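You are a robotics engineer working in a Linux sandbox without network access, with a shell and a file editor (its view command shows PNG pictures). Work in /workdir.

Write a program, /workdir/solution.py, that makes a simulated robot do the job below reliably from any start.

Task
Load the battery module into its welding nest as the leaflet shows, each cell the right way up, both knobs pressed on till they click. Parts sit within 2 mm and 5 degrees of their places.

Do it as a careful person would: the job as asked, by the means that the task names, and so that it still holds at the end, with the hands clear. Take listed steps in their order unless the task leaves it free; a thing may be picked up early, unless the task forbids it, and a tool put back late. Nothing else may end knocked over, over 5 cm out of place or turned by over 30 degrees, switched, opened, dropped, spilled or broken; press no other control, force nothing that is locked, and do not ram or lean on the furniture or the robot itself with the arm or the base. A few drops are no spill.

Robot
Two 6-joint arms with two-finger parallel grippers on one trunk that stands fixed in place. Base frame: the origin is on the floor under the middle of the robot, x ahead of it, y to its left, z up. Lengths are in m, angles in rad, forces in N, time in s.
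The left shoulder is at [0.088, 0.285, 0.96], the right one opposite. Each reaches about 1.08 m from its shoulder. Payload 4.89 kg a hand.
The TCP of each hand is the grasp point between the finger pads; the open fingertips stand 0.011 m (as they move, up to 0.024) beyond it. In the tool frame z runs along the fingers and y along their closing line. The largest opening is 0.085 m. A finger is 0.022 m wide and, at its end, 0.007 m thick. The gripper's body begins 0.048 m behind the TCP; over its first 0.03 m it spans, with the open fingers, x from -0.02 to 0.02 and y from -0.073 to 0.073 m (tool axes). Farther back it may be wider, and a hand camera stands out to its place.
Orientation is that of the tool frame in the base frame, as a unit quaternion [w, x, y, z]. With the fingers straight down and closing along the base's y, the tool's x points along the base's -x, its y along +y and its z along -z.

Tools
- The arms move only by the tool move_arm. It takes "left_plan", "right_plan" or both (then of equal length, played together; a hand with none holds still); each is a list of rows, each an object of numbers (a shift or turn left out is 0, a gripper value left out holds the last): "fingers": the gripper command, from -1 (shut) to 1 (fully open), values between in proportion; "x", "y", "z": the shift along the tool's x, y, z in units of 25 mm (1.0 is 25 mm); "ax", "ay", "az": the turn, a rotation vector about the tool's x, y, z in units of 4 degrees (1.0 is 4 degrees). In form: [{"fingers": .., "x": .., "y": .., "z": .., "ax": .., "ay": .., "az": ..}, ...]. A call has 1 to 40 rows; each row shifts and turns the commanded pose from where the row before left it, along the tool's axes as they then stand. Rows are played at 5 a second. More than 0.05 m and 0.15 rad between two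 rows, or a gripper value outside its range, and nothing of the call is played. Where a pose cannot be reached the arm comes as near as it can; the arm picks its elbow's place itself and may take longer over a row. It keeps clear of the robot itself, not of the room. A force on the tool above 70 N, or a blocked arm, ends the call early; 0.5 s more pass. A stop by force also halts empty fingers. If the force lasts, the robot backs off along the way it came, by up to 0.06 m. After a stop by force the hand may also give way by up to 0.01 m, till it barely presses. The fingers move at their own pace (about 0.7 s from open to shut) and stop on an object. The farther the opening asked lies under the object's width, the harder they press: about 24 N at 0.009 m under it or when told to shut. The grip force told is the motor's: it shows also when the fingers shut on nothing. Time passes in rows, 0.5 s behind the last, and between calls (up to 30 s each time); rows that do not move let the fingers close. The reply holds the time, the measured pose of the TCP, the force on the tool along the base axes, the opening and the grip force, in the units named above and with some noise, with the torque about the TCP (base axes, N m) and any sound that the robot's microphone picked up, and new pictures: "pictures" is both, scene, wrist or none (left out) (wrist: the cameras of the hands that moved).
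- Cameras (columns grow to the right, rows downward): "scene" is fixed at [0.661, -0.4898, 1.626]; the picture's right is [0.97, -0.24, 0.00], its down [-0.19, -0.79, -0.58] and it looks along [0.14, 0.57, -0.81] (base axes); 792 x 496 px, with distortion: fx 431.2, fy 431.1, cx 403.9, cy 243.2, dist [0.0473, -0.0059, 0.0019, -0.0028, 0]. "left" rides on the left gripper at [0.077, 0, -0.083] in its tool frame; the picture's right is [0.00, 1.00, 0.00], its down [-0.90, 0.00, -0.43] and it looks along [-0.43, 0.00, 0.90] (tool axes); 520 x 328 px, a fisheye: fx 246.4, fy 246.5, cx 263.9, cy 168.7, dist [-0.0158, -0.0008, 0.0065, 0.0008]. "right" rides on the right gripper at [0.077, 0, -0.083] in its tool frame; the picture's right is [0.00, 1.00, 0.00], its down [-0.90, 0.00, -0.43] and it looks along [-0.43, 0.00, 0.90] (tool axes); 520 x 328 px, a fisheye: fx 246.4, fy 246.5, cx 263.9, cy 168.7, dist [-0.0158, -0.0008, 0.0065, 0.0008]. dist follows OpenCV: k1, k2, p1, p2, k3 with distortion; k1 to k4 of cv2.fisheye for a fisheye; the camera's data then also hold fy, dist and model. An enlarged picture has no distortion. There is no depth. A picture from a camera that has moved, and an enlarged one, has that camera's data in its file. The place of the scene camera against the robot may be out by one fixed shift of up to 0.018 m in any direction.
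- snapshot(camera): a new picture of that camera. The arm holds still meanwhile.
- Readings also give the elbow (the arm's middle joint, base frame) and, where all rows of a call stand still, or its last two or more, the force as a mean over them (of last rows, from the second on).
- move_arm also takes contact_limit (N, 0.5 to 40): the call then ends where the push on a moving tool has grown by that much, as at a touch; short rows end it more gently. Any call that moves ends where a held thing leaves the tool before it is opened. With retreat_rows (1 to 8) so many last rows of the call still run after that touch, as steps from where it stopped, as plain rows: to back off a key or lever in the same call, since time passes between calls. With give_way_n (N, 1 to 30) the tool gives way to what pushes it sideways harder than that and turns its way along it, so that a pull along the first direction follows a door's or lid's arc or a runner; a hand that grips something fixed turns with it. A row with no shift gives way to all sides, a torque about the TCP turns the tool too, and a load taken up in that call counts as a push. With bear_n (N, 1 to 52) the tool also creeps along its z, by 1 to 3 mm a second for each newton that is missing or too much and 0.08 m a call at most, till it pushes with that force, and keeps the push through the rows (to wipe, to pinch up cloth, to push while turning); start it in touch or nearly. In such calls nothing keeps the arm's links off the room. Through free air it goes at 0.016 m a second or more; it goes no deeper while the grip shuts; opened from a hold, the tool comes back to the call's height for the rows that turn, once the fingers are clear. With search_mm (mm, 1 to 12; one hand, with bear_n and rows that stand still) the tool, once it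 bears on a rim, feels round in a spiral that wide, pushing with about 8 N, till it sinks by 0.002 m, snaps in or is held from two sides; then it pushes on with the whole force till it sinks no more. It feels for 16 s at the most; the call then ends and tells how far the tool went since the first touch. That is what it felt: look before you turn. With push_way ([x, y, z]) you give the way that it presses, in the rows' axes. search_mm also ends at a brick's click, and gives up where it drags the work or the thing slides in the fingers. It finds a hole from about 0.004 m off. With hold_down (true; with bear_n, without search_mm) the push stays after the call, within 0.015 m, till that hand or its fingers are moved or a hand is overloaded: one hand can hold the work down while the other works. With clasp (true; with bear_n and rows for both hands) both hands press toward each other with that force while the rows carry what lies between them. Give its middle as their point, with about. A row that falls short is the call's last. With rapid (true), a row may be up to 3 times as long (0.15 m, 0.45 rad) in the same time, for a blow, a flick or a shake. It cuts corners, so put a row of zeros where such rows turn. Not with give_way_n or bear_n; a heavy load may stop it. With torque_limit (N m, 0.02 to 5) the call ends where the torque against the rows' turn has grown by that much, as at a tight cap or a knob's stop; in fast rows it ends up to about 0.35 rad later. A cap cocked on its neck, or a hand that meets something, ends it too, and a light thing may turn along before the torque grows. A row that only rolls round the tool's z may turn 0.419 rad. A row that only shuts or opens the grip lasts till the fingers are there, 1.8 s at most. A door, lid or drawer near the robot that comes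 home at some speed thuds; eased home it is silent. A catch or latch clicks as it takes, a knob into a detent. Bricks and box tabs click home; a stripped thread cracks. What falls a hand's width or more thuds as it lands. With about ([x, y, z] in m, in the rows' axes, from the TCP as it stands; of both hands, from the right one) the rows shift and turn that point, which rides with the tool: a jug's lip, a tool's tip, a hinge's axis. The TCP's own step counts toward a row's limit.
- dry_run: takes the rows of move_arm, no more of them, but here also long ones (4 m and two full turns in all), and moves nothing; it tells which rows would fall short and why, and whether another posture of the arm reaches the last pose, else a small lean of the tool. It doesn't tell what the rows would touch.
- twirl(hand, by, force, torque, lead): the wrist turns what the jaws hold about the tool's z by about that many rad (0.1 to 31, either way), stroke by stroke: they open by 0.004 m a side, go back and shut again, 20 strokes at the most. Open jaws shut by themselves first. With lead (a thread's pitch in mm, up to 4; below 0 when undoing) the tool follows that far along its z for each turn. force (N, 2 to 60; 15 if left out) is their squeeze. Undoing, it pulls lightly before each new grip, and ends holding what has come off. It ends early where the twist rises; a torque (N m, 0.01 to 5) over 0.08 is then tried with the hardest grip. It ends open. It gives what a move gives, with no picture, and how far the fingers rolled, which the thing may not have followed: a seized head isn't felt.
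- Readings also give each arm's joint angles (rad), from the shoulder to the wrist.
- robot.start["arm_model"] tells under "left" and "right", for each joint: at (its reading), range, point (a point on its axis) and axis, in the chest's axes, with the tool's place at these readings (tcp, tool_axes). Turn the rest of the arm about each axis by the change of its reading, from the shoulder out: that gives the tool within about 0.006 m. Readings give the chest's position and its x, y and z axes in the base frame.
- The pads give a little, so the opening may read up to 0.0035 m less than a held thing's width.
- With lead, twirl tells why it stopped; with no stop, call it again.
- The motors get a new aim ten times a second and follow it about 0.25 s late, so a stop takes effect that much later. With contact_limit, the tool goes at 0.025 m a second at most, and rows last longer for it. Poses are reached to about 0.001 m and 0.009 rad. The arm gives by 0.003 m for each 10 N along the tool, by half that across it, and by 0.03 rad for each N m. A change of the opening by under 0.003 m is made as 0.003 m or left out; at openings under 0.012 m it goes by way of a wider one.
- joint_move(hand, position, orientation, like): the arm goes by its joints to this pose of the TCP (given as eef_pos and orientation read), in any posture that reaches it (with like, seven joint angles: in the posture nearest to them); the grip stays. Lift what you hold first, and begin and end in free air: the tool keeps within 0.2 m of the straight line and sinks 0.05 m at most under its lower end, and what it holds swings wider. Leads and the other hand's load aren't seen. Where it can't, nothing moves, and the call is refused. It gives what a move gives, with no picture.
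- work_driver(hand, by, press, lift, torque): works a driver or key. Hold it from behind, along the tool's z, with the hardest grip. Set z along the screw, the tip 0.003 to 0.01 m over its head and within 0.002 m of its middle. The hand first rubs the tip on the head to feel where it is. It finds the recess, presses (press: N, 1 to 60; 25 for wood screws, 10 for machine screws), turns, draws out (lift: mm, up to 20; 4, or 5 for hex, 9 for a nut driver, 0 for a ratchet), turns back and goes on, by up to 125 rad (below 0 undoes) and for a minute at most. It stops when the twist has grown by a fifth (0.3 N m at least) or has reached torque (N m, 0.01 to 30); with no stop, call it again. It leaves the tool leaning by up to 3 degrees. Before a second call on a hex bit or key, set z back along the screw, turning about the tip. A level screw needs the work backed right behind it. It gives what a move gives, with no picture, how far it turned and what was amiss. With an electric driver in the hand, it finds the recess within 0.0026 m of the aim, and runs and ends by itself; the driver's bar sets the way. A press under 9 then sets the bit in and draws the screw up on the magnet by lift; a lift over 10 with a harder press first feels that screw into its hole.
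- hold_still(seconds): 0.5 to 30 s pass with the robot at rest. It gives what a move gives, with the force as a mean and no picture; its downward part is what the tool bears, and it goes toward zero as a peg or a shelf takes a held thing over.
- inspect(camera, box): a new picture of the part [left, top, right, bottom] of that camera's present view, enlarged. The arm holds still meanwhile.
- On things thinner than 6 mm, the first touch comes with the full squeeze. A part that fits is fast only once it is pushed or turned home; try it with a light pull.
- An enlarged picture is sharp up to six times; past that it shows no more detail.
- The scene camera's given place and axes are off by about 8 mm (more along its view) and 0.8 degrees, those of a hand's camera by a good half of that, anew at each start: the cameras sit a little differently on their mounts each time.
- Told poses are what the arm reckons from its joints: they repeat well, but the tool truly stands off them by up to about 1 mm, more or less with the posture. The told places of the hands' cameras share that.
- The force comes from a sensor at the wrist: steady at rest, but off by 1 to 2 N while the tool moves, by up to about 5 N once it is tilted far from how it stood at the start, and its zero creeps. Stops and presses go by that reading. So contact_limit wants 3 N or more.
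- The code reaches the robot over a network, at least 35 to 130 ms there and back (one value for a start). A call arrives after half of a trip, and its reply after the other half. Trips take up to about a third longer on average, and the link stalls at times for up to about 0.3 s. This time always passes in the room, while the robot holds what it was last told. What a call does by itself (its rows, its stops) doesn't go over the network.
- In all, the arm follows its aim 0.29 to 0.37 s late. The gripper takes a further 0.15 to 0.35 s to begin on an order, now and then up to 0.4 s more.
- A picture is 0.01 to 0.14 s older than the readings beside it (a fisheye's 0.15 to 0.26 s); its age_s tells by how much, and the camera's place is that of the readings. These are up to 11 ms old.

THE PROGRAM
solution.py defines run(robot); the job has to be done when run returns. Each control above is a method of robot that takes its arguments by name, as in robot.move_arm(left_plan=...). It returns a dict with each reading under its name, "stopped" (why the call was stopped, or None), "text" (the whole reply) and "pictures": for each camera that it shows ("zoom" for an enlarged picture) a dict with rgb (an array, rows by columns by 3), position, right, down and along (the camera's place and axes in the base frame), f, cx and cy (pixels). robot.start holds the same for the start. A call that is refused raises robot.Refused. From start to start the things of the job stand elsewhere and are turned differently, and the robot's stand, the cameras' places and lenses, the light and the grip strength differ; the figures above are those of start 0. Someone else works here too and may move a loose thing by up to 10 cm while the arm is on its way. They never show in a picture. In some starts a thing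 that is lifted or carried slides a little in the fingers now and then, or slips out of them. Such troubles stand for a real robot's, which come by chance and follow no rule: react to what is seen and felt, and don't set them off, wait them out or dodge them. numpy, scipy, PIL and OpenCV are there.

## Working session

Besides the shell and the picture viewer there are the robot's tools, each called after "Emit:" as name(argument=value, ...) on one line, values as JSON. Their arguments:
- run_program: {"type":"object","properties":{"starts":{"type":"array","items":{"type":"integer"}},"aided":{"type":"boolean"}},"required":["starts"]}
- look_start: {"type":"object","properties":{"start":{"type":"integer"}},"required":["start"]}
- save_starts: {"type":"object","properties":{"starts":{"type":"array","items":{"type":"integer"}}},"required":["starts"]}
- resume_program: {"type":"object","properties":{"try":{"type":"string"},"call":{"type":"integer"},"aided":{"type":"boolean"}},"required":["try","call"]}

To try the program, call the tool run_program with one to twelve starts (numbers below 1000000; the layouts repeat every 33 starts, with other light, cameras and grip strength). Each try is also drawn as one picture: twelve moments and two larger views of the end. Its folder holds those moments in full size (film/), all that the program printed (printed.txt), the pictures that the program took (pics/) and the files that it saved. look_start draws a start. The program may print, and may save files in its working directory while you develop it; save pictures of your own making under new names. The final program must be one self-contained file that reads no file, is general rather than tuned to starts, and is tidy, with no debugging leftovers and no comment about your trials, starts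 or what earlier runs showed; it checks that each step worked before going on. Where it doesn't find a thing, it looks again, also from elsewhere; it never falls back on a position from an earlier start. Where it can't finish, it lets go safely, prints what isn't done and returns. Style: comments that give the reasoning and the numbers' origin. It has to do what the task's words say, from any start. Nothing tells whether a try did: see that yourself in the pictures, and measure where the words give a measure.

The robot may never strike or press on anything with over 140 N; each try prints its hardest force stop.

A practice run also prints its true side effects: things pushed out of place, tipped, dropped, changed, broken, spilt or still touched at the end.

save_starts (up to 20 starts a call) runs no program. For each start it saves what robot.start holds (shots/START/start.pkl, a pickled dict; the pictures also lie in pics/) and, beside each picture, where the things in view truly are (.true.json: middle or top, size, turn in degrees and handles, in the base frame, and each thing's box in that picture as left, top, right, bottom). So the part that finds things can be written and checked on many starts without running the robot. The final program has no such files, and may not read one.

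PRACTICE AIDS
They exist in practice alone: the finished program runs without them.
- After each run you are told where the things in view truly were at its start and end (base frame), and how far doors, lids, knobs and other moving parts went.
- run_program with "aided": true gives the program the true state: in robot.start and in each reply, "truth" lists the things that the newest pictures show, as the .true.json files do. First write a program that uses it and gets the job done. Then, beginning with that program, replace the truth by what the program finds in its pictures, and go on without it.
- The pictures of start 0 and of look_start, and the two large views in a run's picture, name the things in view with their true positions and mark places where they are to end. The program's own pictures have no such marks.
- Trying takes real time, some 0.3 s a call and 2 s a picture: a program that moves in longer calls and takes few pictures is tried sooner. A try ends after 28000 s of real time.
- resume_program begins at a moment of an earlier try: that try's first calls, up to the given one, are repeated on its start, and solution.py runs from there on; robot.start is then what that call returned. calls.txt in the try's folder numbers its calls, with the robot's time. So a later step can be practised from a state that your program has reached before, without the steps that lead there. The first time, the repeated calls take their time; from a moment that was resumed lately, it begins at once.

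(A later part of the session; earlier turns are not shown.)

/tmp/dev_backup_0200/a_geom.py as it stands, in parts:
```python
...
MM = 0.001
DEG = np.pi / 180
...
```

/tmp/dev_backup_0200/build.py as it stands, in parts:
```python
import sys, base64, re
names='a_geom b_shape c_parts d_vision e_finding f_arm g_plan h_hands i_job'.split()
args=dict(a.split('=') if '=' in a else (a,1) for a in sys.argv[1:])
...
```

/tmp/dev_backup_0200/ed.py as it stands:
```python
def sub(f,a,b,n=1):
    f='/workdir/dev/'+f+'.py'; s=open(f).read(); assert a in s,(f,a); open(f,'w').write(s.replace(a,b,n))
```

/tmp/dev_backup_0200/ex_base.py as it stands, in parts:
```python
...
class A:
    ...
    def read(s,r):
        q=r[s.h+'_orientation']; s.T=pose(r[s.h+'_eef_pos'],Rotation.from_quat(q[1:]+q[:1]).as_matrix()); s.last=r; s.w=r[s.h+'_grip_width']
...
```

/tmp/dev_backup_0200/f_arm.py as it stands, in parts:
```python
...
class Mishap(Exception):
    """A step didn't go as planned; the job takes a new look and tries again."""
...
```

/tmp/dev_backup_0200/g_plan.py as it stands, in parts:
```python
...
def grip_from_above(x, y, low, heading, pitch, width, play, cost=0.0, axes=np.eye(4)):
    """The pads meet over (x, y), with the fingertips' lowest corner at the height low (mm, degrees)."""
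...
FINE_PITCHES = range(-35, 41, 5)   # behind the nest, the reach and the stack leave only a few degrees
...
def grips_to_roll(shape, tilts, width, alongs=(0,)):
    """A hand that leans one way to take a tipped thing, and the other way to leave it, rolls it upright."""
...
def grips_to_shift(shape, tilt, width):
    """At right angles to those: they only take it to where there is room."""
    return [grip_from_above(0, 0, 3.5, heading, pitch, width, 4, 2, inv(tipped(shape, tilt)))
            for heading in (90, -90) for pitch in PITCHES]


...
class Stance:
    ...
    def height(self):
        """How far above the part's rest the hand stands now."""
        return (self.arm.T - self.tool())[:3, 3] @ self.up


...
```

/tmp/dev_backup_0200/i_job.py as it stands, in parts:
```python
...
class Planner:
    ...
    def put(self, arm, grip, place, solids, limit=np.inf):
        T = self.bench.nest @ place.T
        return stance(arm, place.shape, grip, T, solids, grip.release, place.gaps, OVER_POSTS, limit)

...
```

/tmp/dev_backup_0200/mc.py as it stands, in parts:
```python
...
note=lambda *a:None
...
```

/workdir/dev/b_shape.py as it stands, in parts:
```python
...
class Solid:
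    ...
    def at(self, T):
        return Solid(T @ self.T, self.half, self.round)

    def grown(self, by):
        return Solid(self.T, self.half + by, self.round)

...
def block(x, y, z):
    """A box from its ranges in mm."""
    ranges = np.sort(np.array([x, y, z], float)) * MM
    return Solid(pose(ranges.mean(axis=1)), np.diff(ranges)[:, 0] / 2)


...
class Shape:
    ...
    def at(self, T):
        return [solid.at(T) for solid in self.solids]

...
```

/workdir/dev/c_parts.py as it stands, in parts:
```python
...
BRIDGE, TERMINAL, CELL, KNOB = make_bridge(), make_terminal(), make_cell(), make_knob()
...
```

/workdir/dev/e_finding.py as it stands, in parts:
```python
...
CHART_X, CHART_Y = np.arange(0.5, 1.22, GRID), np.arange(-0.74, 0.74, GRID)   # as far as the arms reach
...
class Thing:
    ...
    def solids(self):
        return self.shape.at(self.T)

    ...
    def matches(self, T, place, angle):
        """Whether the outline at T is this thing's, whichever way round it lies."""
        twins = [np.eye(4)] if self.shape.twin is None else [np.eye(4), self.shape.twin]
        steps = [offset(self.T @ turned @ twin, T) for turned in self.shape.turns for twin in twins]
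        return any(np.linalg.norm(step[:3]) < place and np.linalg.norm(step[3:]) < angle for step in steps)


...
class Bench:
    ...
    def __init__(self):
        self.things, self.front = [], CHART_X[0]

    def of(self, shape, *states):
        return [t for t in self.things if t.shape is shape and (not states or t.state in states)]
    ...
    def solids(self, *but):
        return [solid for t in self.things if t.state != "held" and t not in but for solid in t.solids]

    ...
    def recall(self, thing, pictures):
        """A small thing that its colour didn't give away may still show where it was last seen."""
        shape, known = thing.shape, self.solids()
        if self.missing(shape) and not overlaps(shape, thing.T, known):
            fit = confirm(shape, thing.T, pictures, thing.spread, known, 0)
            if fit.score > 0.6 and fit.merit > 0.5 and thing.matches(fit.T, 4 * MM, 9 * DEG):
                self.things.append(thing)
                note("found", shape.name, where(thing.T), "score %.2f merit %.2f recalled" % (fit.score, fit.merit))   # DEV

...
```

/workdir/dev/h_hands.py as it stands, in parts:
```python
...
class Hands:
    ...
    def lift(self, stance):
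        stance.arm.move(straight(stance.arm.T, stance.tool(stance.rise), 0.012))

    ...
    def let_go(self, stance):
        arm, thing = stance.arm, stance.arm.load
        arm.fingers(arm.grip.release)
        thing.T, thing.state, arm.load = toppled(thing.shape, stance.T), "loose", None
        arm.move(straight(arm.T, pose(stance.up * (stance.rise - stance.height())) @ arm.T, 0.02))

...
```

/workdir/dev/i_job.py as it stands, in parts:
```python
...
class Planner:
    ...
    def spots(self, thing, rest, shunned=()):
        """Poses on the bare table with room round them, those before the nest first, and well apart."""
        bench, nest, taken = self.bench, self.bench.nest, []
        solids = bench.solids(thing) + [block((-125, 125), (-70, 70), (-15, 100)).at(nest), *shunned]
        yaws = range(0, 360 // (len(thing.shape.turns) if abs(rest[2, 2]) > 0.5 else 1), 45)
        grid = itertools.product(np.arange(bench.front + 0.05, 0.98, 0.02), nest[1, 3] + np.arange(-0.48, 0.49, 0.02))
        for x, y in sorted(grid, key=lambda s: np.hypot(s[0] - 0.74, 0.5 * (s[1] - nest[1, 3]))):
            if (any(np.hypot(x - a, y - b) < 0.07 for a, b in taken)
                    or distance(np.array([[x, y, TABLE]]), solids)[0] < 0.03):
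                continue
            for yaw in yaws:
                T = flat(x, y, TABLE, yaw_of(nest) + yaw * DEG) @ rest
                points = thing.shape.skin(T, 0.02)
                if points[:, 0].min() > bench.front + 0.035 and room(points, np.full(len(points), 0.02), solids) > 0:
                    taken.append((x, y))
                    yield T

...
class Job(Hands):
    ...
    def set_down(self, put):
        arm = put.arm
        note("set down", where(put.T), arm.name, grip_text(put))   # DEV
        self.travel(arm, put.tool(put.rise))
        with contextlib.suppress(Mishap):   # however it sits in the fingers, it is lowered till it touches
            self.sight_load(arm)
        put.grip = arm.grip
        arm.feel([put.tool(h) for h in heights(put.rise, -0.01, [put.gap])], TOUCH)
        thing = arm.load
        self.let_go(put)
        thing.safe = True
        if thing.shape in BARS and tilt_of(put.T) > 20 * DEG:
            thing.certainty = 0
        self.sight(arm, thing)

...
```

```bash
cd /workdir; cat dev/g_plan.py
```

```text
# ----------------------------------------------------------------------------------------------
# Planning: how to grip a thing, how the arm stands for it, and which way it travels.
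# ----------------------------------------------------------------------------------------------

HOVER = TABLE + 0.088   # hand and load travel at least this high: 18 mm over a standing cell
OVER_POSTS = TABLE + NEST_THICKNESS + POST_HEIGHT + 0.016
LINK_RADIUS = 0.07


class Grip:
    """How the hand sits on a part: G is the tool's pose in the part's axes."""

    def __init__(self, G, width, play, cost=0.0):
        self.G, self.width, self.cost = G, width, cost
        # Orders under 12 mm go by way of a wider opening, which there may be no room for.
        self.opening, self.release = (max(width + extra, 12.5 * MM) for extra in (2 * play, 6.5 * MM))

    def holds(self, opening):
        """Whether shut fingers have the part between them; the pads give by up to 3.5 mm."""
        return max(self.width - 4.5 * MM, self.width / 2) < opening < self.width + 1.5 * MM

    def slipped(self, G):
        return Grip(G, self.width, (self.opening - self.width) / 2)


def grip_from_above(x, y, low, heading, pitch, width, play, cost=0.0, axes=np.eye(4)):
    """The pads meet over (x, y), with the fingertips' lowest corner at the height low (mm, degrees)."""
    G = pointing_down(heading * DEG, pitch * DEG)
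    sine, cosine = abs(np.sin(pitch * DEG)), np.cos(pitch * DEG)
    tip = np.r_[(x, y) + 6 * G[:2, 2], low + max(8 * sine, 11 * sine - 3 * cosine)] * MM
    G[:3, 3] = tip - fingertip(width * MM) * G[:3, 2]
    return Grip(axes @ G, width * MM, play * MM, cost + (pitch / 25) ** 2)


PITCHES = (0, 10, -10, 20, -20, 30, -30, 40, -37)   # leaning the hand adds reach, and lifts the camera over a post
FINE_PITCHES = range(-35, 41, 5)   # behind the nest, the reach and the stack leave only a few degrees


def grips_across(lows, headings=(0,)):
    """A long part is held across its 56 mm, as near its middle as posts and neighbours allow."""
    return [grip_from_above(x, 0, low, heading, pitch, 56, play, (x / 35) ** 2 + extra + (play < 6))
            for x in range(-50, 51, 10) for low, extra in lows for heading in headings for pitch in PITCHES
            for play in (6, 3.5)]


def grips_upside_down(shape, low):
    """Off the middle, which is left to the other hand."""
    return [grip_from_above(x, 0, low, heading, pitch, 56, play, play < 6, inv(tipped(shape, 180)))
            for x in (-34, 34) for heading in (0, 180) for pitch in PITCHES for play in (6, 3.5)]


def grips_on_end(length, depth, diameter, axes=np.eye(4)):
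    return [grip_from_above(0, 0, length - depth, 0, pitch, diameter, play, play < 6, axes)
            for pitch in PITCHES for play in (6, 3.5)]


GRIPS = {
    # On the rails the fingers can reach past the plate's 4 mm; on the table they must stop short.
    PLATE: grips_across([(-2.5, 0), (0.9, 0.6), (1.8, 2)]),
    LOWER: grips_across([(4, 0), (10, 1)]) + grips_upside_down(LOWER, 39),
    UPPER: grips_across([(1.5, 0), (4, 1)], (0, 180)) + grips_upside_down(UPPER, 3),
    MASK: grips_across([(8, 0), (13, 1)]) + grips_upside_down(MASK, 0.9),
    # A cell is held by its last 13 mm: then it is 6 mm into its pocket with the fingers above its neighbours.
    CELL: grips_on_end(70, 13, 21) + grips_on_end(70, 13, 21, tipped(CELL, 180)),
    KNOB: grips_on_end(22.5, 18, 22) + grips_on_end(22.5, 12, 22),
    BRIDGE: [grip_from_above(0, y, 4, 90, pitch, 8, 5, abs(y) / 10) for y in (0, -10, 10) for pitch in FINE_PITCHES]
    + [grip_from_above(0, 0, 5.5, 0, pitch, 48, 4, 2) for pitch in FINE_PITCHES],
    # The tab will stand 12 mm from a post, so the fingers take it near one end.
    TERMINAL: [grip_from_above(10.5, side * y, 4, heading, pitch, 2, 5, (y - 10) / 3)
               for y in (11, 13, 15, 17) for side in (-1, 1) for heading in (90, -90) for pitch in PITCHES]
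    + [grip_from_above(7, 0, 4.7, heading, pitch, 28, 4, 0.5) for heading in (0, 180) for pitch in FINE_PITCHES],
}


def grips_to_roll(shape, tilts, width, alongs=(0,)):
    """A hand that leans one way to take a tipped thing, and the other way to leave it, rolls it upright."""
    return [grip_from_above(x, 0, low, heading, pitch, width, play, extra + (play < 6) - 0.9 * (pitch / 25) ** 2,
                            inv(tipped(shape, tilt)))
            for tilt in tilts for x in alongs for heading in (0, 180)
            for pitch in (0, 20, -20, 35, -35, 45, -45, 53, 60)
            for low, extra in ((2, 0), (5, 1)) for play in (6, 3.5)]


def grips_to_shift(shape, tilt, width):
    """At right angles to those: they only take it to where there is room."""
    return [grip_from_above(0, 0, 3.5, heading, pitch, width, 4, 2, inv(tipped(shape, tilt)))
            for heading in (90, -90) for pitch in PITCHES]


# These serve only to take a thing to a better spot on the table.
SPARE_GRIPS = {
    LOWER: [grip_from_above(80, 0, 33, heading, pitch, 19, 7, 3)   # by a sleeve
            for heading in range(0, 360, 20) for pitch in PITCHES + (50,)],
    CELL: grips_to_roll(CELL, [90], 21, (0, 15, -15)) + grips_to_shift(CELL, 90, 70),
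    KNOB: grips_to_roll(KNOB, [90, 180], 22) + grips_to_shift(KNOB, 90, 22.5),
    BRIDGE: grips_to_roll(BRIDGE, [153, 180], 48) + grips_to_shift(BRIDGE, 180, 48),
    TERMINAL: grips_to_roll(TERMINAL, [90, -152], 48) + grips_to_shift(TERMINAL, 90, 2),
}


@functools.lru_cache
def hand_points(opening_mm):
    """Points on the hand, each with the distance it should keep; the less exact the model, the larger."""
    opening = opening_mm * MM
    groups = ((finger_solids(opening), 4, 0.7), (linkage_solids(opening) + PALM, 8, 2), (HOUSINGS, 12, 6))
    skins = [np.vstack([solid.skin(spacing * MM) for solid in solids]) for solids, spacing, _ in groups]
    return np.vstack(skins), np.concatenate([np.full(len(s), g[2] * MM) for s, g in zip(skins, groups)])


def link_points(arm, q):
    """Middles of balls that hold the forearm and the wrist."""
    elbow, first, second, third, tool = arm.model.links(q)
    return np.vstack([np.linspace(elbow, first, 6), second, third, third + 0.05 * tool[:3, 2]])


def body_solids(arm, T, q, opening):
    balls = [Solid(pose(p), (LINK_RADIUS,) * 3, True) for p in link_points(arm, q)]
    return balls + [solid.at(T) for solid in finger_solids(opening) + linkage_solids(opening) + PALM + HOUSINGS]


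def room(points, margins, solids, enough=0.015):
    """The least distance, beyond their margins, from the points to the solids."""
    low, high = (points - margins[:, None]).min(axis=0) - enough, (points + margins[:, None]).max(axis=0) + enough
    least = enough
    for solid in solids:
        reach = np.abs(solid.T[:3, :3]) @ solid.half
        if (solid.T[:3, 3] + reach > low).all() and (solid.T[:3, 3] - reach < high).all():
            least = min(least, (solid.distance(points) - margins).min())
    return least


def link_room(arm, q, solids):
    links = link_points(arm, q)
    return min(room(links, np.full(len(links), LINK_RADIUS), solids), links[:, 2].min() - LINK_RADIUS - TABLE - 0.015)


def hand_room(arm, T, q, opening, solids):
    points, margins = hand_points(round(opening / MM))
    points = apply(T, points)
    if (points[:, 2] - margins).min() < TABLE:
        return -1.0
    return min(room(points, margins, solids), link_room(arm, q, solids))


def strain(q, near):
    """How awkward a posture is: a stretched elbow, a wrist near its ends, a long way from the posture near."""
    return (2 * ramp(q[2], 0.8, 0.42) + ramp(abs(q[5]), 2.5, 2.95) + ramp(abs(q[4] - np.pi / 2), 0.9, 1.3)
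            + 0.12 * np.abs(q - near).sum())


def postures(arm, shape, grip, T, near, steepest=1.0):
    """The ways in which the arm can have this grip on a part at T: (cost, pose of the part, joints), best first."""
    poses = (T @ turned for turned in shape.turns)
    found = [(P, arm.model.joints(P @ grip.G)) for P in poses if P[2, :3] @ grip.G[:3, 2] <= steepest]
    return sorted(((strain(q, near), P, q) for P, q in found if q is not None), key=lambda item: item[0])


class Stance:
    """A hand at a part that rests at T. It comes and goes along up, and lets go gap above the part's rest."""

    def __init__(self, arm, grip, T, cost, gap, up, rise):
        self.arm, self.grip, self.T, self.cost, self.gap, self.up, self.rise = arm, grip, T, cost, gap, up, rise

    def tool(self, height=0.0):
        return pose(self.up * height) @ self.T @ self.grip.G

    def height(self):
        """How far above the part's rest the hand stands now."""
        return (self.arm.T - self.tool())[:3, 3] @ self.up


def stance(arm, shape, grip, T, solids, opening, gaps=(0.0,), clear=HOVER, limit=np.inf):
    """The best stance for a grip, from which the part can rise to the height clear; None if none is below limit."""
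    best, depth = None, clear - shape.skin(T, 1)[:, 2].min()
    for cost, P, q in postures(arm, shape, grip, T, arm.joints, steepest=-0.45):
        if cost >= limit:
            break
        closing = (P @ grip.G)[:3, 1]
        up = unit(EZ - closing[2] * closing)   # along the pads, so that they slide past the part
        if abs(closing[2]) > 0.5 or arm.model.joints(pose(up * depth / up[2]) @ P @ grip.G) is None:
            continue
        for gap in gaps:
            tool = pose(up * gap) @ P @ grip.G
            free = hand_room(arm, tool, q, opening, solids)
            if free > 0 and hand_room(arm, tool, q, grip.width, []) > 0:
                total = cost + 1.5 * max(1 - free / 0.006, 0) ** 2 + gap / 0.012 + 4 * abs(closing[2])
                if total < limit:
                    best, limit = Stance(arm, grip, P, total, gap, up, depth / up[2]), total
                break
    return best


def eased(step, solids):
    """A stance planned anew after a close look: rather than be given up, it may lose 1 mm of its margins."""
    return step(solids) or step([solid.grown(-MM) for solid in solids])


def cheapest(arm, grips, *steps, limit=np.inf):
    """The grip that is cheapest over all the steps, which give stances: (cost, stances), or None."""
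    best = None
    for grip in sorted(grips, key=lambda g: g.cost):
        cost, stances = grip.cost, []
        for step in steps:
            found = step(arm, grip, limit - cost) if cost < limit else None
            if not found:
                break
            cost, stances = cost + found.cost, stances + [found]
        else:
            best, limit = (cost, stances), cost
    return best


def sweep(arm, A, B):
    """Poses from A to B with all joints turning evenly, or None if one is out of reach."""
    a, b = arm.model.joints(A, slack=0.5), arm.model.joints(B, slack=0.05)
    if a is None or b is None:
        return None
    for n in itertools.count(1):
        poses = [arm.model.forward(a + (b - a) * i / n) for i in range(n + 1)]
        steps = np.array([offset(P, Q) for P, Q in zip(poses, poses[1:])])
        if np.linalg.norm(steps[:, :3], axis=1).max() < 0.045 and np.linalg.norm(steps[:, 3:], axis=1).max() < 0.14:
            return poses[1:-1] + [B]


def route(arm, goal, solids):
    """Poses that take hand and load to the goal clear of everything: directly, else higher or nearer the robot."""
    points, margins = hand_points(round(arm.width / MM))
    if arm.load:
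        skin = arm.load.shape.skin(inv(arm.grip.G))
        points, margins = np.vstack([points, skin]), np.r_[margins, np.zeros(len(skin))]
    lowest = lambda T: apply(T, points)[:, 2].min()

    def free(T):
        q = arm.model.joints(T, slack=0.15)
        if q is None:
            return -1.0
        return min(room(apply(T, points), margins, solids), link_room(arm, q, solids), lowest(T) - HOVER + 0.02)

    start = arm.T
    for back, height in itertools.product((0, 0.08, 0.2), (0, 0.89, 0.96, 1.05)):
        A, B = (shift(-back, 0, max(height - lowest(T), 0)) @ T for T in (start, goal))
        across = sweep(arm, A, B)
        if across is None:
            continue
        # The arm lags by 0.3 s and cuts corners, hence 12 mm of room and a pause at each corner.
        out, in_ = ([] if apart(P, Q) < MM else straight(P, Q) for P, Q in ((start, A), (B, goal)))
        between = [nudge(P, offset(P, Q) / 2) for P, Q in zip([A] + across, across)]
        if (all(free(T) > 0.012 for T in across[:-1] + between)
                and all(free(T) > min(0.012, free(end) - 2 * MM)
                        for leg, end in ((out, start), (in_, goal)) for T in leg)):
            return out + out[-1:] + across + across[-1:] * bool(in_) + in_
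    return None


def viewpoint(target, distance, heading, pitch):
    """The tool's pose from which its camera sees the target 13 degrees above the middle, clear of the fingers."""
    T = pointing_down(heading, pitch)
    camera = T @ CAMERA @ spin(EX, 13 * DEG)
    return pose(target - distance * camera[:3, 2] - camera[:3, 3]) @ T


def viewpoints(arm, target, distance, headings, pitches, solids):
    """Those of the viewpoints that the arm can take."""
    for heading, pitch in itertools.product(headings, pitches):
        T = viewpoint(target, distance, heading, pitch * DEG)
        q = arm.model.joints(T)
        if q is not None and hand_room(arm, T, q, WIDE_OPEN, solids) > 0.014:
            yield T


def around(target, radius):
    return np.asarray(target) + radius * np.vstack([np.eye(3)[:2], -np.eye(3)[:2]])


def meeting(giver, taker, shape, held, wanted, solids):
    """Stances for handing a part over in the air, as low over the table as the wrists allow; or None."""
    end = np.sign(wanted.G[2, 2]) * giver.side   # the part's z lies roughly across the robot
    spins = (0,) if shape.turns is ANY_WAY else range(0, 360 // len(shape.turns), 20)
    homes = {arm: arm.model.joints(arm.home) for arm in (giver, taker)}
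    for z in (0.93, 0.98, 1.03, 1.1):
        options = []
        for azimuth, rise, y, roll in itertools.product(range(-45, 46, 15), range(-45, 46, 15), (0, 0.1, -0.1), spins):
            T = (shift(0.72, y, z) @ spin(EZ, azimuth * DEG) @ spin(EX, (rise - 90 * end) * DEG) @ spin(EZ, roll * DEG)
                 @ inv(shape.solids[0].T))
            ways = [[way for way in postures(arm, shape, grip, T, homes[arm])[:4]
                     if link_points(arm, way[2])[:, 2].min() > HOVER + LINK_RADIUS]
                    for arm, grip in ((giver, held), (taker, wanted))]
            options += [(a[0] + b[0], a, b) for a, b in itertools.product(*ways)]
        for cost, (_, A, qa), (_, B, qb) in sorted(options, key=lambda option: option[0])[:40]:
            # Each hand comes and goes along its own fingers.
            give, take = (Stance(arm, grip, P, cost, 0.0, -(P @ grip.G)[:3, 2], 0.045)
                          for arm, grip, P in ((giver, held, A), (taker, wanted, B)))
            others = {give: [], take: body_solids(giver, give.tool(), qa, held.width)}
            if cost < 3.5 and all(s.arm.model.joints(s.tool(s.rise)) is not None
                                  and hand_room(s.arm, s.tool(s.rise), q, s.grip.opening, solids) > 0.014
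                                  and hand_room(s.arm, s.tool(), q, s.grip.opening, solids + others[s]) > 0.002
                                  for s, q in ((give, qa), (take, qb))):
                return give, take
    return None
```

```bash
cd /workdir; cat dev/h_hands.py dev/f_arm.py
```

```text
# ----------------------------------------------------------------------------------------------
# The single actions: looking round, picking up, putting down, handing over.
# ----------------------------------------------------------------------------------------------

TOUCH = 4   # N; the wrist's reading is off by up to 2 N while it moves
# Where the hands look first: x, y (to the hand's own side) and the pitch. The views overlap by a third.
SURVEY = ((0.73, 0.44, 10), (1.0, 0.44, -12), (1.0, 0.147, -12), (0.73, 0.147, 10))


def heights(start, end, slow=()):
    """Steps of 5 mm down from start to end, but of 1 mm within 4 mm of the heights where a touch is likely."""
    steps = [start]
    while steps[-1] > end + 1e-6:
        near = any(-4 * MM < steps[-1] - h < 8 * MM for h in slow)
        steps.append(max(steps[-1] - (1 if near else 5) * MM, end))
    return steps[1:]


def seated(fit, T):
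    """Whether a part shows at the pose T; one view from above tells its height to about 1.5 mm."""
    x, y, z = (fit.T - T)[:3, 3]
    level = fit.T[:3, 2] @ T[:3, 2] > np.cos(3 * DEG)
    return fit.score > 0.5 and fit.merit > 0.4 and np.hypot(x, y) < 2 * MM and abs(z) < 3 * MM and level


class Hands:
    def __init__(self, robot):
        self.robot = robot
        self.arms = [Arm(robot, "right"), Arm(robot, "left")]
        self.bench = Bench()
        self.asides = itertools.cycle((0, 0.06, -0.06))   # each look round is from other places than the last

    def other(self, arm):
        return self.arms[arm is self.arms[0]]

    def body(self, arm):
        load = arm.load.shape.at(arm.T @ inv(arm.grip.G)) if arm.load else []
        return body_solids(arm, arm.T, arm.joints, arm.width) + load

    def travel(self, arm, goal, opening=None, alone=True):
        other = self.other(arm)
        if alone and apart(other.T, other.home) > 0.01:
            self.travel(other, other.home, alone=False)
        poses = route(arm, goal, self.bench.solids() + self.body(other))
        if poses is None:
            raise Mishap(f"the {arm.name} arm finds no free way")
        arm.move(poses, opening)

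    # Looking.

    def look_round(self, aside=0.0):
        pictures = []
        for arm in self.arms:
            for x, y, pitch in SURVEY:
                target = np.array([x - abs(aside) / 2, arm.side * y + aside, TABLE])
                view = viewpoint(target, 0.43, np.pi + 3 * aside, pitch * DEG)
                self.travel(arm, view, None if arm.load else WIDE_OPEN)
                pictures.append(arm.look(around(target, 0.2)))
                pictures[-1].screens += self.body(arm)[-2:] if arm.load else []
            if arm.white is None:
                arm.white = np.median([p.white for p in pictures[-len(SURVEY):]], axis=0)
        return pictures

    def survey(self, rounds=3):
        """Finds all things; while one is missing it looks again, from elsewhere."""
        pictures = []
        for aside in itertools.islice(self.asides, rounds):
            pictures += self.look_round(aside)
            self.bench.take_stock(pictures)
            if not self.bench.incomplete:
                return

    def measure_fingers(self, arm):
        """A first measure of the camera's place, with the pale table behind the black pads."""
        pictures = []
        for x, y in ((0.76, 0.25), (0.72, 0.45)):
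            self.travel(arm, shift(x, arm.side * y, 1.05) @ pointing_down(np.pi, -10 * DEG), WIDE_OPEN)
            pictures.append(arm.look_at_fingers())
        return arm.calibrate(pictures)

    def measure_nest(self, arm, pads):
        """Views of the level nest from three sides fix both its pose and the camera's aim. Returns the pictures."""
        bench, pictures = self.bench, []
        for distance, heading in ((0.26, 180 + 50 * arm.side), (0.32, 180), (0.26, 180 - 60 * arm.side)):
            headings = (heading - arm.side * np.arange(0, 90, 15)) * DEG
            views = viewpoints(arm, apply(bench.nest, 0.03 * EZ), distance, headings, (0, -10, -20), bench.solids())
            for T in itertools.islice(views, 1):
                self.travel(arm, T)
                pictures.append(arm.look(NEST.skin(bench.nest, 1)))
                pictures[-1].screens += bench.solids(*bench.of(NEST))
        level = flat(*bench.nest[:2, 3], TABLE + NEST_THICKNESS, yaw_of(bench.nest))
        fit = Fit(NEST, level, pictures, doubt(4, 1, 0.05, 2), 5.5 * MM)
        note_fit("nest", fit, level)   # DEV
        if fit.score < 0.4:
            raise Mishap("the nest doesn't show clearly")
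        before = arm.mount   # DEV
        nest = NEST, fit.T, doubt(4, 0.7, 0.05, 2), pictures
        arm.mount, (_, arm.nest) = adjust_mount(arm.mount, CAMERA, [pads, nest])
        note("mount", arm.name, step_text(offset(CAMERA, arm.mount)), "change", step_text(offset(before, arm.mount)), "nest", where(arm.nest))   # DEV
        note_fit("nest", Fit(NEST, arm.nest, pictures, doubt(.01, .01, .01, .01), 0.7 * MM), fit.T)   # DEV
        return pictures

    def sight_stack(self, arm, picture, screens=()):
        """Renews where this arm sees the nest; in another posture it is off by another millimetre."""
        bench = self.bench
        others = [s for t in bench.things if t.state != "held" and t.shape is not NEST
                  and not (t.state == "placed" and t.shape in LONG_PARTS) for s in t.solids]
        spread = doubt(1.5, 0.7, 0.05, 0.4)
        fit = Fit(bench.stack(), bench.nest, [picture], spread, 2 * MM, others + list(screens), arm.nest)
        note_fit("stack", fit, bench.nest)   # DEV
        if fit.score > 0.4 and fit.count > 40:
            arm.nest = fit.T

    def sight(self, arm, thing):
        """A close look at a loose thing and its neighbours. Raises Mishap if it is no longer there."""
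        picture = arm.look(np.vstack([thing.shape.skin(thing.T, 1), around(thing.shape.middle(thing.T), 0.05)]))
        fit = locate(thing, picture, self.bench.solids(thing))
        note_fit("sight", fit, thing.T)   # DEV
        if fit.score <= 0.55 or fit.merit <= 0.3:
            raise Mishap(f"the {thing.shape.name} is no longer where it was")
        T, certainty = which_way(fit, [picture], self.bench.solids(thing))
        if fit.T[:3, 2] @ thing.T[:3, 2] < 0.9 or thing.shape is KNOB and certainty > SURE:
            thing.T, thing.certainty = T, certainty
        else:
            thing.T = fit.T
        for other in self.bench.loose:
            if other is not thing and apart(other.T, thing.T) < 0.14:
                fit = Fit(other.shape, other.T, [picture], other.spread, 5.5 * MM, self.bench.solids(other))
                other.T = fit.T if fit.score > 0.55 and fit.merit > 0.5 else other.T

    def sight_from_the_side(self, thing):
        """Settles which way round a thing lies, by a slanting view across it."""
        middle, solids, blanks = thing.shape.middle(thing.T), self.bench.solids(thing), 0
        x, y = thing.T[:2, 0 if abs(thing.T[2, 2]) > 0.5 else 2]
        headings = np.arctan2(y, x) + np.array([0, 180, 30, -30, 150, 210]) * DEG
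        for arm in sorted(self.arms, key=lambda a: -a.side * middle[1]):
            for T in viewpoints(arm, middle, 0.25, headings, (-25,), solids):
                if not any(solid.hides((T @ arm.mount)[:3, 3], middle[None])[0] for solid in solids):
                    self.travel(arm, T, WIDE_OPEN)
                    picture = arm.look(thing.shape.skin(thing.T, 1))
                    fit = locate(thing, picture, solids)
                    note_fit("side", fit, thing.T)   # DEV
                    if fit.score < 0.45:
                        raise Mishap(f"the {thing.shape.name} is no longer where it was")
                    thing.T, certainty = which_way(fit, [picture], solids)
                    note("certainty", certainty)   # DEV
                    if fit.score < 0.6:   # a poor fit may lay the faint edges on others
                        continue
                    thing.certainty, blanks = certainty, blanks + (certainty < SURE / 2)
                    if thing.shape is UPPER and blanks == 3:   # in plain view, yet without walls: it lies on them
                        thing.T, thing.certainty = thing.T @ shift(z=12 * MM) @ spin(EX, np.pi), np.inf
                    if thing.certainty > SURE:
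                        return
        thing.certainty = SURE   # the last view has to do

    def sight_load(self, arm, screens=()):
        """Measures how the load sits. The pads fix it along their closing line and leave it free about that line."""
        shape, guess = arm.load.shape, arm.T @ inv(arm.grip.G)
        picture = arm.look(np.vstack([shape.skin(guess, 1), around(shape.middle(guess), 0.055)]))
        fit = search(shape, guess, [picture], doubt(3, 0.5, 0.6, 5, arm.grip.G[:3, 1]), 4 * MM, screens, 20)
        if shape in (*BARS, KNOB):
            # A small part shows its depth only to 2 mm: unless it has clearly slid, it sits as it was taken.
            firm = Fit(shape, guess, [picture], doubt(0.4, 0.2, 0.5, 0.5), 2 * MM, screens)
            note("loose load", step_text(offset(guess, fit.T)), "%.2f firm %.2f" % (fit.detail, firm.detail))   # DEV
            fit = firm if firm.detail > fit.detail - 0.2 and firm.score > 0.4 else fit
        note_fit("load", fit, guess)   # DEV
        if fit.score < 0.4:
            raise Mishap(f"the {shape.name} doesn't show in the fingers")
        arm.grip = arm.grip.slipped(inv(fit.T) @ arm.T)
        return picture

    def sight_place(self, place, thing):
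        """How a part shows in its place, and whether it is seated. If one view leaves doubt, others follow."""
        skin, solids, fits = place.shape.skin(self.bench.nest @ place.T, 1), self.bench.solids(thing), []
        top = np.r_[skin[:, :2].mean(axis=0), skin[:, 2].max()]
        others = ((arm, view) for arm in sorted(self.arms, key=lambda arm: -arm.side * top[1])
                  for view in viewpoints(arm, top, 0.24, np.array([180, 130, 230, 90, 270]) * DEG, (-10,), solids))
        near = [(arm, None) for arm in self.arms if np.linalg.norm(arm.T[:3, 3] - top) < 0.2]
        for arm, view in itertools.chain(near, itertools.islice(others, 2)):
            if view is not None:
                self.travel(arm, view, WIDE_OPEN)
            T, picture = arm.nest @ place.T, arm.look(np.vstack([skin, around(top, 0.05)]))
            fits.append(search(place.shape, T, [picture], doubt(1, 5, 1.5, 1.5), 4 * MM, solids))
            note_fit("seated", fits[-1], T)   # DEV
            if seated(fits[-1], T):
                return fits[-1], True
            if place.shape in BARS:   # it may lie askew on the bay's walls
                fits.append(search(place.shape, raised(T, 2 * MM), [picture], doubt(6, 3, 6, 10), 5.5 * MM, solids, 40))
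                note_fit("askew", fits[-1], T)   # DEV
        return max(fits, key=lambda fit: fit.merit, default=None), False

    # Handling.

    def grasp(self, stance, thing):
        """From the hover over a thing: down, and shut."""
        arm, grip = stance.arm, stance.grip
        arm.feel(straight(arm.T, stance.tool(stance.height()), 5 * MM)
                 + [stance.tool(h) for h in heights(stance.height(), 0, [-3 * MM])], TOUCH)
        down = stance.height() < 2.5 * MM
        if down:
            arm.fingers(0)
        if not down or not grip.holds(arm.width):
            arm.fingers(grip.opening)
            arm.move(straight(arm.T, stance.tool(stance.rise), 0.015))
            thing.certainty = 0   # it may lie the other way round after all
            raise Mishap(f"the fingers {'missed' if down else 'met something on the way to'} the {thing.shape.name}")
        # The pads centre the thing and turn it to face them; along them it stays where the hand met it.
        arm.grip = grip.slipped(nudge(grip.G, offset(stance.tool(), arm.T) * (1, 0, 1, 0, 1, 0)))
        arm.load, thing.state = thing, "held"

    def lift(self, stance):
        stance.arm.move(straight(stance.arm.T, stance.tool(stance.rise), 0.012))

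    def lower(self, stance, levels, unloaded):
        """Leads the load down its guide, level by level, giving way to the side where the guide pushes it.

        The joints stick and slip by 0.7 mm, more than the holes' play, and a part that is left on a
        chamfer tips in the pads at 3 N. At rest the wrist reads to 0.3 N and 0.02 N m."""
        arm = stance.arm
        for level in levels:
            down = [pose(stance.up * (h - stance.height())) @ arm.T for h in heights(stance.height(), level, [0])]
            arm.feel(down, 10, rests=3)
            for _ in range(4 if level > stance.gap else 0):
                fx, fy, _, _, _, twist = arm.wrench - unloaded
                note("   lower %.1f" % (stance.height() / MM), np.round(arm.wrench - unloaded, 2))   # DEV
                if np.hypot(fx, fy) < 1.3 and abs(twist) < 0.07:
                    break
                # Two thirds of what the arm was measured to give: 0.3 mm a newton, 4.5 degrees a newton metre.
                T = spin(EZ, np.clip(3 * twist, -1, 1) * DEG) @ arm.T
                T[:3, 3] = arm.T[:3, 3] + np.clip([0.2 * fx, 0.2 * fy, 0], -1, 1) * MM
                arm.play([T], rests=3)
            if stance.height() > level + 3 * MM:
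                return

    def let_go(self, stance):
        arm, thing = stance.arm, stance.arm.load
        arm.fingers(arm.grip.release)
        thing.T, thing.state, arm.load = toppled(thing.shape, stance.T), "loose", None
        arm.move(straight(arm.T, pose(stance.up * (stance.rise - stance.height())) @ arm.T, 0.02))

    def hand_over(self, give, take):
        giver, taker, thing = give.arm, take.arm, give.arm.load
        self.travel(giver, give.tool())
        self.travel(taker, take.tool(take.rise), take.grip.opening + 6 * MM, alone=False)
        picture = taker.look(thing.shape.skin(take.T, 1))
        screens = self.body(giver)[:-len(thing.shape.solids)]
        fit = search(thing.shape, take.T, [picture], doubt(3, 3, 3, 3), 5.5 * MM, screens, 20)
        note_fit("offer", fit, take.T)   # DEV
        if fit.score < 0.45:
            raise Mishap(f"the {thing.shape.name} doesn't show in the {giver.name} hand")
        take.T = fit.T
        self.grasp(take, thing)
        giver.fingers(giver.grip.opening + 6 * MM)
        giver.load = None
        giver.move(straight(giver.T, give.tool(give.rise), 0.02))


# ----------------------------------------------------------------------------------------------
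# One arm: moving, gripping and looking.
# ----------------------------------------------------------------------------------------------

class Mishap(Exception):
    """A step didn't go as planned; the job takes a new look and tries again."""


class Impasse(Exception):
    """No way is left to go on."""


WIDE_OPEN = 85 * MM
# Where the hand's camera is said to sit. The true place is measured at the start (Arm.calibrate).
CAMERA = pose((0.077, 0, -0.083), np.c_[EY, (-0.903, 0, -0.4297), (-0.4297, 0, 0.903)])


def straight(A, B, step=0.04):
    """Poses from A (left out) to B, at most so far apart and within a row's turn."""
    d = offset(A, B)
    n = int(max(np.linalg.norm(d[:3]) / step, np.linalg.norm(d[3:]) / 0.13)) + 1
    return [nudge(A, d * (i + 1) / n) for i in range(n)]


class Arm:
    def __init__(self, robot, name):
        self.robot, self.name = robot, name
        self.model = Kinematics(robot.start["arm_model"][name], robot.start["chest position"])
        self.side = 1 if name == "left" else -1
        view = robot.start["pictures"][name]
        self.focal, self.centre, self.size = view["f"], np.array([view["cx"], view["cy"]]), view["rgb"].shape[1::-1]
        self.home = shift(0.52, 0.45 * self.side, 1.08) @ pointing_down(np.pi)   # out of the other arm's way
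        self.mount, self.white = CAMERA, None
        self.nest = None   # the nest's pose as this arm last saw it; the arms differ by a millimetre or two
        self.load = self.grip = None   # the thing in the hand, and how it is held
        self.heard = ""
        self.read(robot.start)

    def read(self, reply):
        w, x, y, z = reply[self.name + "_orientation"]
        self.T = pose(reply[self.name + "_eef_pos"], Rotation.from_quat([x, y, z, w]).as_matrix())
        self.wrench = np.r_[reply[self.name + "_contact_force"], reply[self.name + "_wrist_torque"]]
        self.width = reply[self.name + "_grip_width"]
        self.heard += " ".join(line for line in reply["text"].splitlines() if line.startswith("heard"))
        self.reply = reply   # DEV

    @property
    def joints(self):
        return self.model.joints(self.T, slack=0.5)

    def play(self, poses, opening=None, rests=1, **limits):
        """Moves through the poses, one a row. Returns why it stopped early, or None."""
        # Counting from the measured pose makes up for the 0.7 mm by which friction leaves the joints short.
        steps = [offset(A, B) / np.repeat([0.025, 4 * DEG], 3) for A, B in zip([self.T] + poses, poses)]
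        rows = [dict(zip(("x", "y", "z", "ax", "ay", "az"), step.tolist())) for step in steps]
        self.aim = poses[-1] if poses else self.T   # DEV
        rows += [{} for _ in range(rests)]   # the arm catches up in one; over more, the force is averaged
        if opening is not None:
            rows[0]["fingers"] = float(np.clip(2 * opening / WIDE_OPEN - 1, -1, 1))
        for part in np.array_split(np.arange(len(rows)), -(-len(rows) // 40)):
            reply = self.robot.move_arm(**{self.name + "_plan": [rows[i] for i in part]}, **limits)
            self.read(reply)
            note_move(self, len(part), limits)   # DEV
            if self.load and ("left the tool" in (reply["stopped"] or "")
                              or opening is None and not self.grip.holds(self.width)):
                lost, self.load = self.load, None
                lost.state = "loose"
                raise Mishap(f"the {lost.shape.name} slipped out of the fingers")
            if reply["stopped"]:
                return reply["stopped"]
        return None

    def move(self, poses, opening=None):
        """A move that should meet nothing."""
        stopped = self.play(poses, opening)
        if stopped:
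            raise Mishap(stopped)

    def feel(self, poses, force, rests=1):
        """A slow move that ends at a touch. Returns whether it did."""
        return bool(self.play(poses, rests=rests, contact_limit=force))

    def fingers(self, opening):
        self.play([], opening)

    def look(self, points):
        """An enlarged picture of the part of the view that holds these points."""
        X = apply(inv(self.T @ self.mount), points)
        u = self.centre + self.focal * unit(X[:, :2]) * np.arctan2(np.hypot(X[:, 0], X[:, 1]), X[:, 2])[:, None]
        # Beyond 200 px from the middle the fisheye darkens; a box under 90 px shows no more detail.
        low, high = np.maximum(self.centre - 200, 0), np.minimum(self.centre + 200, self.size)
        a, b = np.clip(u.min(axis=0) - 6, low, high), np.clip(u.max(axis=0) + 6, low, high)
        half = np.minimum(max((b - a).max() / 2, 45), (high - low) / 2)
        middle = np.clip((a + b) / 2, low + half, high - half)
        reply = self.robot.inspect(camera=self.name, box=[int(v) for v in np.r_[middle - half, middle + half]])
        hand = finger_solids(self.width) + linkage_solids(self.width) + PALM
        screens = [solid.at(self.T).grown(1.2 * MM) for solid in hand]
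        picture = Picture(reply["pictures"]["zoom"], self.T, self.mount, screens, self.white)
        note_picture(self, picture, reply)   # DEV
        return picture

    def look_at_fingers(self):
        corners = list(itertools.product((-0.012, 0.012), (-0.052, 0.052), (-0.03, 0.016)))
        picture = self.look(apply(self.T, corners))
        picture.tool, picture.mount, picture.screens = np.eye(4), CAMERA, []
        return picture

    def calibrate(self, pictures):
        """The camera's true place on the hand, from where it sees the open pads. It may be 15 mm out and more."""
        pads, spread = make_pads(self.width), doubt(8, 8, 1.5, 1.5)
        starts = [CAMERA @ shift(x * MM, y * MM, z * MM) @ inv(CAMERA) @ PADS_AXES
                  for x in range(-16, 17, 4) for y in range(-15, 16, 6) for z in range(-24, 25, 8)]
        fit = max((Fit(pads, PADS_AXES, pictures, spread, start=start) for start in starts), key=lambda f: f.score)
        note_fit("pads", fit, PADS_AXES)   # DEV
        if fit.score < 0.65:
            raise Mishap(f"the {self.name} camera doesn't show the fingers clearly")
        self.mount = PADS_AXES @ inv(fit.T) @ CAMERA
        return pads, PADS_AXES, doubt(0.1, 0.1, 0.1, 0.1), pictures
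```

```bash
cd /workdir; cat dev/mc3.py; cat dev/ed.py; ls dev/bench | tr '\n' ' '; grep -n "BRIDGE" dev/c_parts.py; sed -n '/^def make_bridge/,/^def /p' dev/c_parts.py
```

```text
# offline: the survey's poses are off by some mm; the close look corrects them. Does the plan hold?
exec(open('/workdir/dev/mc.py').read().split("def mc(")[0])
def run3(n,seed):
    rng=np.random.default_rng(seed); j=job_n(n); truth={}; log=[]; t0=time.time(); worst=0
    for t in j.bench.loose:
        truth[t]=t.T; T=spin(EZ,rng.normal(0,0.7*DEG))@t.T; T[:3,3]=t.T[:3,3]+np.r_[rng.normal(0,1.3*MM,2),0]; t.T=T
    for p in j.places:
        for k in range(12):
            if p.thing: break
            if not j.bench.of(p.shape,'loose'): p.thing=True; break
            m=next(filter(None,j.planner.moves(p)),None)
            if not m: print(n,seed,'NO WAY',p.name,log,flush=True); return
            thing,a,b,pl=m
            if thing in truth:
                thing.T=truth.pop(thing)
                if a.grip.width and not j.planner.pick(a.arm,a.grip,thing,j.bench.solids(thing)): log.append('regrip '+thing.shape.name[:5]); continue
            if not pl:
                log.append(('detour ' if a.grip.width else 'shove ')+thing.shape.name[:5]+'@'+p.name[:5]); thing.T=toppled(thing.shape,b.T); thing.safe=True; continue
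            c=a.cost+b.cost+a.grip.cost
            if c>5.5: log.append('%s %.1f'%(p.name[:9],c))
            thing.T=j.bench.nest@p.T; thing.state='placed'; p.thing=thing
        else: print(n,seed,'LOOP',p.name,log,flush=True); return
    print(n,seed,'ok',log,'%.0fs'%(time.time()-t0),flush=True)
for n in map(int,sys.argv[2:]): run3(n,n+1000*int(sys.argv[1]))
def sub(f,a,b,n=1):
    f='/workdir/dev/'+f+'.py'; s=open(f).read(); assert a in s,(f,a); open(f,'w').write(s.replace(a,b,n))
100.pkl 101.pkl 102.pkl 103.pkl 104.pkl 105.pkl 106.pkl 107.pkl 108.pkl 109.pkl 110.pkl 20.pkl 3.pkl 33.pkl 37.pkl 38.pkl 39.pkl 40.pkl 41.pkl 42.pkl 44.pkl 45.pkl 46.pkl 47.pkl 49.pkl 50.pkl 51.pkl 52.pkl 54.pkl 55.pkl 56.pkl 57.pkl 58.pkl 59.pkl 60.pkl 61.pkl 63.pkl 66.pkl 67.pkl 68.pkl 69.pkl 70.pkl 71.pkl 72.pkl 73.pkl 74.pkl 75.pkl 76.pkl 77.pkl 78.pkl 79.pkl 80.pkl 81.pkl 82.pkl 83.pkl 84.pkl 85.pkl 86.pkl 87.pkl 88.pkl 89.pkl 90.pkl 91.pkl 92.pkl 93.pkl 96.pkl 97.pkl 98.pkl 99.pkl 171:BRIDGE, TERMINAL, CELL, KNOB = make_bridge(), make_terminal(), make_cell(), make_knob()
172:LONG_PARTS, BARS = (PLATE, LOWER, UPPER, MASK), (BRIDGE, TERMINAL)
174:BRIDGE.even = TERMINAL.even = KNOB.even = True
195:RESTS = {CELL: (0, 90, 180), KNOB: (0, 90, 180), TERMINAL: (0, 90, -152), BRIDGE: (0, 153, 180)}
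216:            Place("left bridge bus bar", BRIDGE, -39, 0, 74, 4, (1.5, 2.5)),
217:            Place("middle bridge bus bar", BRIDGE, 13, 0, 74, 4, (1.5, 2.5)),
def make_bridge():
    s = Shape("bridge bus bar")   # 2 mm sheet, bent to a hollow ridge
    s.solids = [block((-24, 24), (-24, 24), (0, 2)), block((-4, 4), (-24, 24), (0, 12))]
    s.turns, s.twin = EITHER_WAY, spin(EZ, np.pi / 2)
    for side in (-1, 1):
        s.slab(line((24.2 * side, -23), (24.2 * side, 23), 24, (side, 0)), (0.1, 1.9), WARM, crease=False)
        for end in (-1, 1):
            s.slab(line((5 * side, 24.2 * end), (23 * side, 24.2 * end), 10, (0, end)), (0.1, 1.9), WARM, crease=False)
    top = rectangle((-3.9, 3.9), (-24.2, 24.2), 0.5, 2)
    s.edge(top, 11.9, PLAIN, faint=True)
    s.edge(top, 11.9, PLAIN, crease=False)
    return s


def make_terminal():
```

```bash
cd /workdir; grep -a "fetch bridge" runs/0{27,28,36,37}_*/log.txt | grep -a -v " 8 " | head -5; echo; grep -a "fetch bridge" runs/0{27,28,36,37}_*/log.txt | awk '{print $NF, $(NF-1), $(NF-2), $(NF-3), $(NF-4), $(NF-5)}' | sort | uniq -c | sort -rn | head -30
```

```text
runs/027_start76/log.txt: 276 c52 t106 fetch bridge bus bar (941.3 -71.3 740.0) yaw 89.9 tilt 0.0 right G(-0 6 30) pitch -20 heading 180 open 18 gap 0.0 cost 0.64+0.84
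runs/027_start76/log.txt: 969 c367 t842 fetch bridge bus bar (652.9 17.3 740.0) yaw 173.6 tilt 0.0 right G(-0 2 29) pitch -5 heading 84 open 18 gap 0.0 cost 0.04+0.19
runs/027_start76/log.txt: 988 c381 t868 fetch bridge bus bar (736.0 69.0 739.9) yaw 134.8 tilt 0.0 right G(-0 0 28) pitch -0 heading -135 open 18 gap 0.0 cost 0.00+0.15
runs/027_start77/log.txt: 823 c344 t777 fetch bridge bus bar (911.8 -169.0 739.9) yaw 172.3 tilt 0.0 right G(0 10 28) pitch -35 heading -98 open 18 gap 0.0 cost 1.96+0.96
runs/027_start78/log.txt: 837 c343 t788 fetch bridge bus bar (732.8 0.6 739.9) yaw 47.6 tilt 0.0 right G(-0 6 30) pitch -20 heading 138 open 18 gap 0.0 cost 0.64+0.33

      3 0.04+0.36 cost 0.0 gap 18 open
      3 0.04+0.19 cost 0.0 gap 18 open
      2 2.36+0.20 cost 0.0 gap 56 open
      2 1.44+1.57 cost 0.0 gap 18 open
      2 1.00+0.47 cost 0.0 gap 18 open
      2 0.64+0.44 cost 0.0 gap 18 open
      2 0.64+0.33 cost 0.0 gap 18 open
      2 0.36+0.32 cost 0.0 gap 18 open
      2 0.16+0.42 cost 0.0 gap 18 open
      2 0.16+0.28 cost 0.0 gap 18 open
      2 0.16+0.26 cost 0.0 gap 18 open
      2 0.16+0.21 cost 0.0 gap 18 open
      2 0.16+0.20 cost 0.0 gap 18 open
      2 0.04+0.38 cost 0.0 gap 18 open
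      2 0.04+0.37 cost 0.0 gap 18 open
      2 0.04+0.23 cost 0.0 gap 18 open
      2 0.04+0.15 cost 0.0 gap 18 open
      2 0.00+0.33 cost 0.0 gap 18 open
      2 0.00+0.31 cost 0.0 gap 18 open
      2 0.00+0.24 cost 0.0 gap 18 open
      2 0.00+0.19 cost 0.0 gap 18 open
      2 0.00+0.16 cost 0.0 gap 18 open
      2 0.00+0.15 cost 0.0 gap 18 open
      1 2.64+1.07 cost 0.0 gap 56 open
      1 2.64+1.06 cost 0.0 gap 56 open
      1 2.64+0.59 cost 0.0 gap 56 open
      1 2.36+1.40 cost 0.0 gap 56 open
      1 2.16+2.14 cost 0.0 gap 56 open
      1 2.16+2.10 cost 0.0 gap 56 open
      1 1.96+0.99 cost 0.0 gap 18 open
```

```bash
cd /workdir; export OPENBLAS_NUM_THREADS=1; cat > /tmp/e1.py <<'EOF'
exec(open('/workdir/dev/ed.py').read())
sub('e_finding','if fit.score > 0.6 and fit.merit > 0.5 and thing.matches(fit.T, 4 * MM, 9 * DEG):','if fit.score > 0.45 and fit.merit > 0.4 and thing.matches(fit.T, 4 * MM, 9 * DEG):')
sub('e_finding','''        self.things, self.front = [], CHART_X[0]
''','''        self.things, self.front = [], CHART_X[0]
        self.bumps = []   # (load, its solids) where it met something unseen on the way down to the table
''')
sub('i_job','''        solids = bench.solids(thing) + [block((-125, 125), (-70, 70), (-15, 100)).at(nest), *shunned]
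''','''        solids = bench.solids(thing) + [block((-125, 125), (-70, 70), (-15, 100)).at(nest), *shunned]
        solids += [solid.grown(0.03) for _, bump in bench.bumps for solid in bump]
''')
sub('i_job','''        arm = put.arm
        note("set down"''','''        arm, thing = put.arm, put.arm.load
        note("set down"''')
sub('i_job','''        thing = arm.load
        self.let_go(put)
        thing.safe = True
''','''        # A touch well over the table means that something stands there; if so at two spots, the load hangs low.
        if put.height() > put.gap + 0.012 and thing not in dict(self.bench.bumps):
            self.bench.bumps.append((thing, thing.shape.at(put.T)))
            self.lift(put)
            raise Mishap(f"the {thing.shape.name} met something over the table")
        self.let_go(put)
        thing.safe = True
''')
sub('g_plan','''for y in (0, -10, 10) for pitch in FINE_PITCHES]
    + [grip_from_above(0, 0, 5.5, 0, pitch, 48, 4, 2) for pitch in FINE_PITCHES],
''','''for y in (0, -10, 10) for pitch in FINE_PITCHES],
''')
sub('g_plan','''    BRIDGE: grips_to_roll(BRIDGE, [153, 180], 48) + grips_to_shift(BRIDGE, 180, 48),
''','''    # By its 2 mm edges a bridge is held too loosely to be lined up with its bay.
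    BRIDGE: grips_to_roll(BRIDGE, [153, 180], 48) + grips_to_shift(BRIDGE, 180, 48)
    + [grip_from_above(0, 0, 1, 0, pitch, 48, 4, 2) for pitch in FINE_PITCHES],
''')
EOF
python3 /tmp/e1.py; grep -n "low=\|5.5, 0, pitch" dev/g_plan.py; cat dev/build.py; sed -n 1,30p dev/mc.py
```

```text
import sys, base64, re
names='a_geom b_shape c_parts d_vision e_finding f_arm g_plan h_hands i_job'.split()
args=dict(a.split('=') if '=' in a else (a,1) for a in sys.argv[1:])
s=''.join(open(f'/workdir/dev/{n}.py').read() for n in names)
if 'final' in args:
    s=''.join(l for l in s.splitlines(True) if not l.rstrip().endswith('# DEV'))
else:
    z=open('/workdir/dev/z_dev.py').read()
    if 'resume' in args: z=z.replace('RESUME = None','RESUME = %r'%base64.b64encode(open(args['resume'],'rb').read()).decode())
    if 'stop' in args: z=z.replace('STOP_AT = None','STOP_AT = '+args['stop'])
    s+=z
    if 'exp' in args: s+=open(args['exp']).read()
compile(s,'solution.py','exec')
open(args.get('out','/workdir/solution.py'),'w').write(s)
print(len(s.splitlines()),'lines')
# offline Monte Carlo: a thing is moved by up to 10 cm at its turn; is there a way?
exec(open('/workdir/dev/lab.py').read())
note=lambda *a:None
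def job_n(n):
    j=Job(Fake()); things,j.bench.front=pickle.load(open('/workdir/dev/bench/%d.pkl'%n,'rb'))
    j.bench.things=[Thing(_SHAPES[a],T,s) for a,T,s,c in things]; j.places=places([1,0,1,0,1])
    for a in j.arms: a.T=a.home; a.nest=j.bench.nest
    return j
def mc(n,rng,k=3):
    j=job_n(n); res=[]
    for p in j.places:
        for _ in range(9):
            if p.thing: break
            m=next(filter(None,j.planner.moves(p)),None)
            if not m: print(n,'NO WAY',p.name); return res
            thing,a,b,pl=m; T0=thing.T
            for _ in range(k if thing.shape is not CELL else 1):
                for _ in range(50):
                    r,an=rng.uniform(.04,.1),rng.uniform(0,2*np.pi)
                    T=flat(T0[0,3]+r*np.cos(an),T0[1,3]+r*np.sin(an),TABLE,yaw_of(T0)+rng.uniform(-.5,.5)); pts=thing.shape.skin(T,.005)
                    if pts[:,0].min()>j.bench.front+.01 and distance(pts,j.bench.solids(thing)).min()>.012: break
                else: continue
                thing.T=T; t=time.time(); keep=[x.safe for x in j.bench.things]
                others=[x for x in j.bench.of(thing.shape,'loose') if x is not thing]
                last=[q for q in j.places if q.shape is thing.shape and not q.thing][0]
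                ok=bool(j.planner.direct([thing],last) or j.planner.detour(thing,last))
                if not ok and any(j.planner.picks(thing,j.bench.solids(*j.bench.loose))): ok='neighbours'
                res.append(ok)
                if ok is not True: print(n,ok,thing.shape.name,'at',p.name,where(T),'nest',where(inv(j.bench.nest)@T),'%.0fs'%(time.time()-t),flush=True)
                thing.T=T0
```

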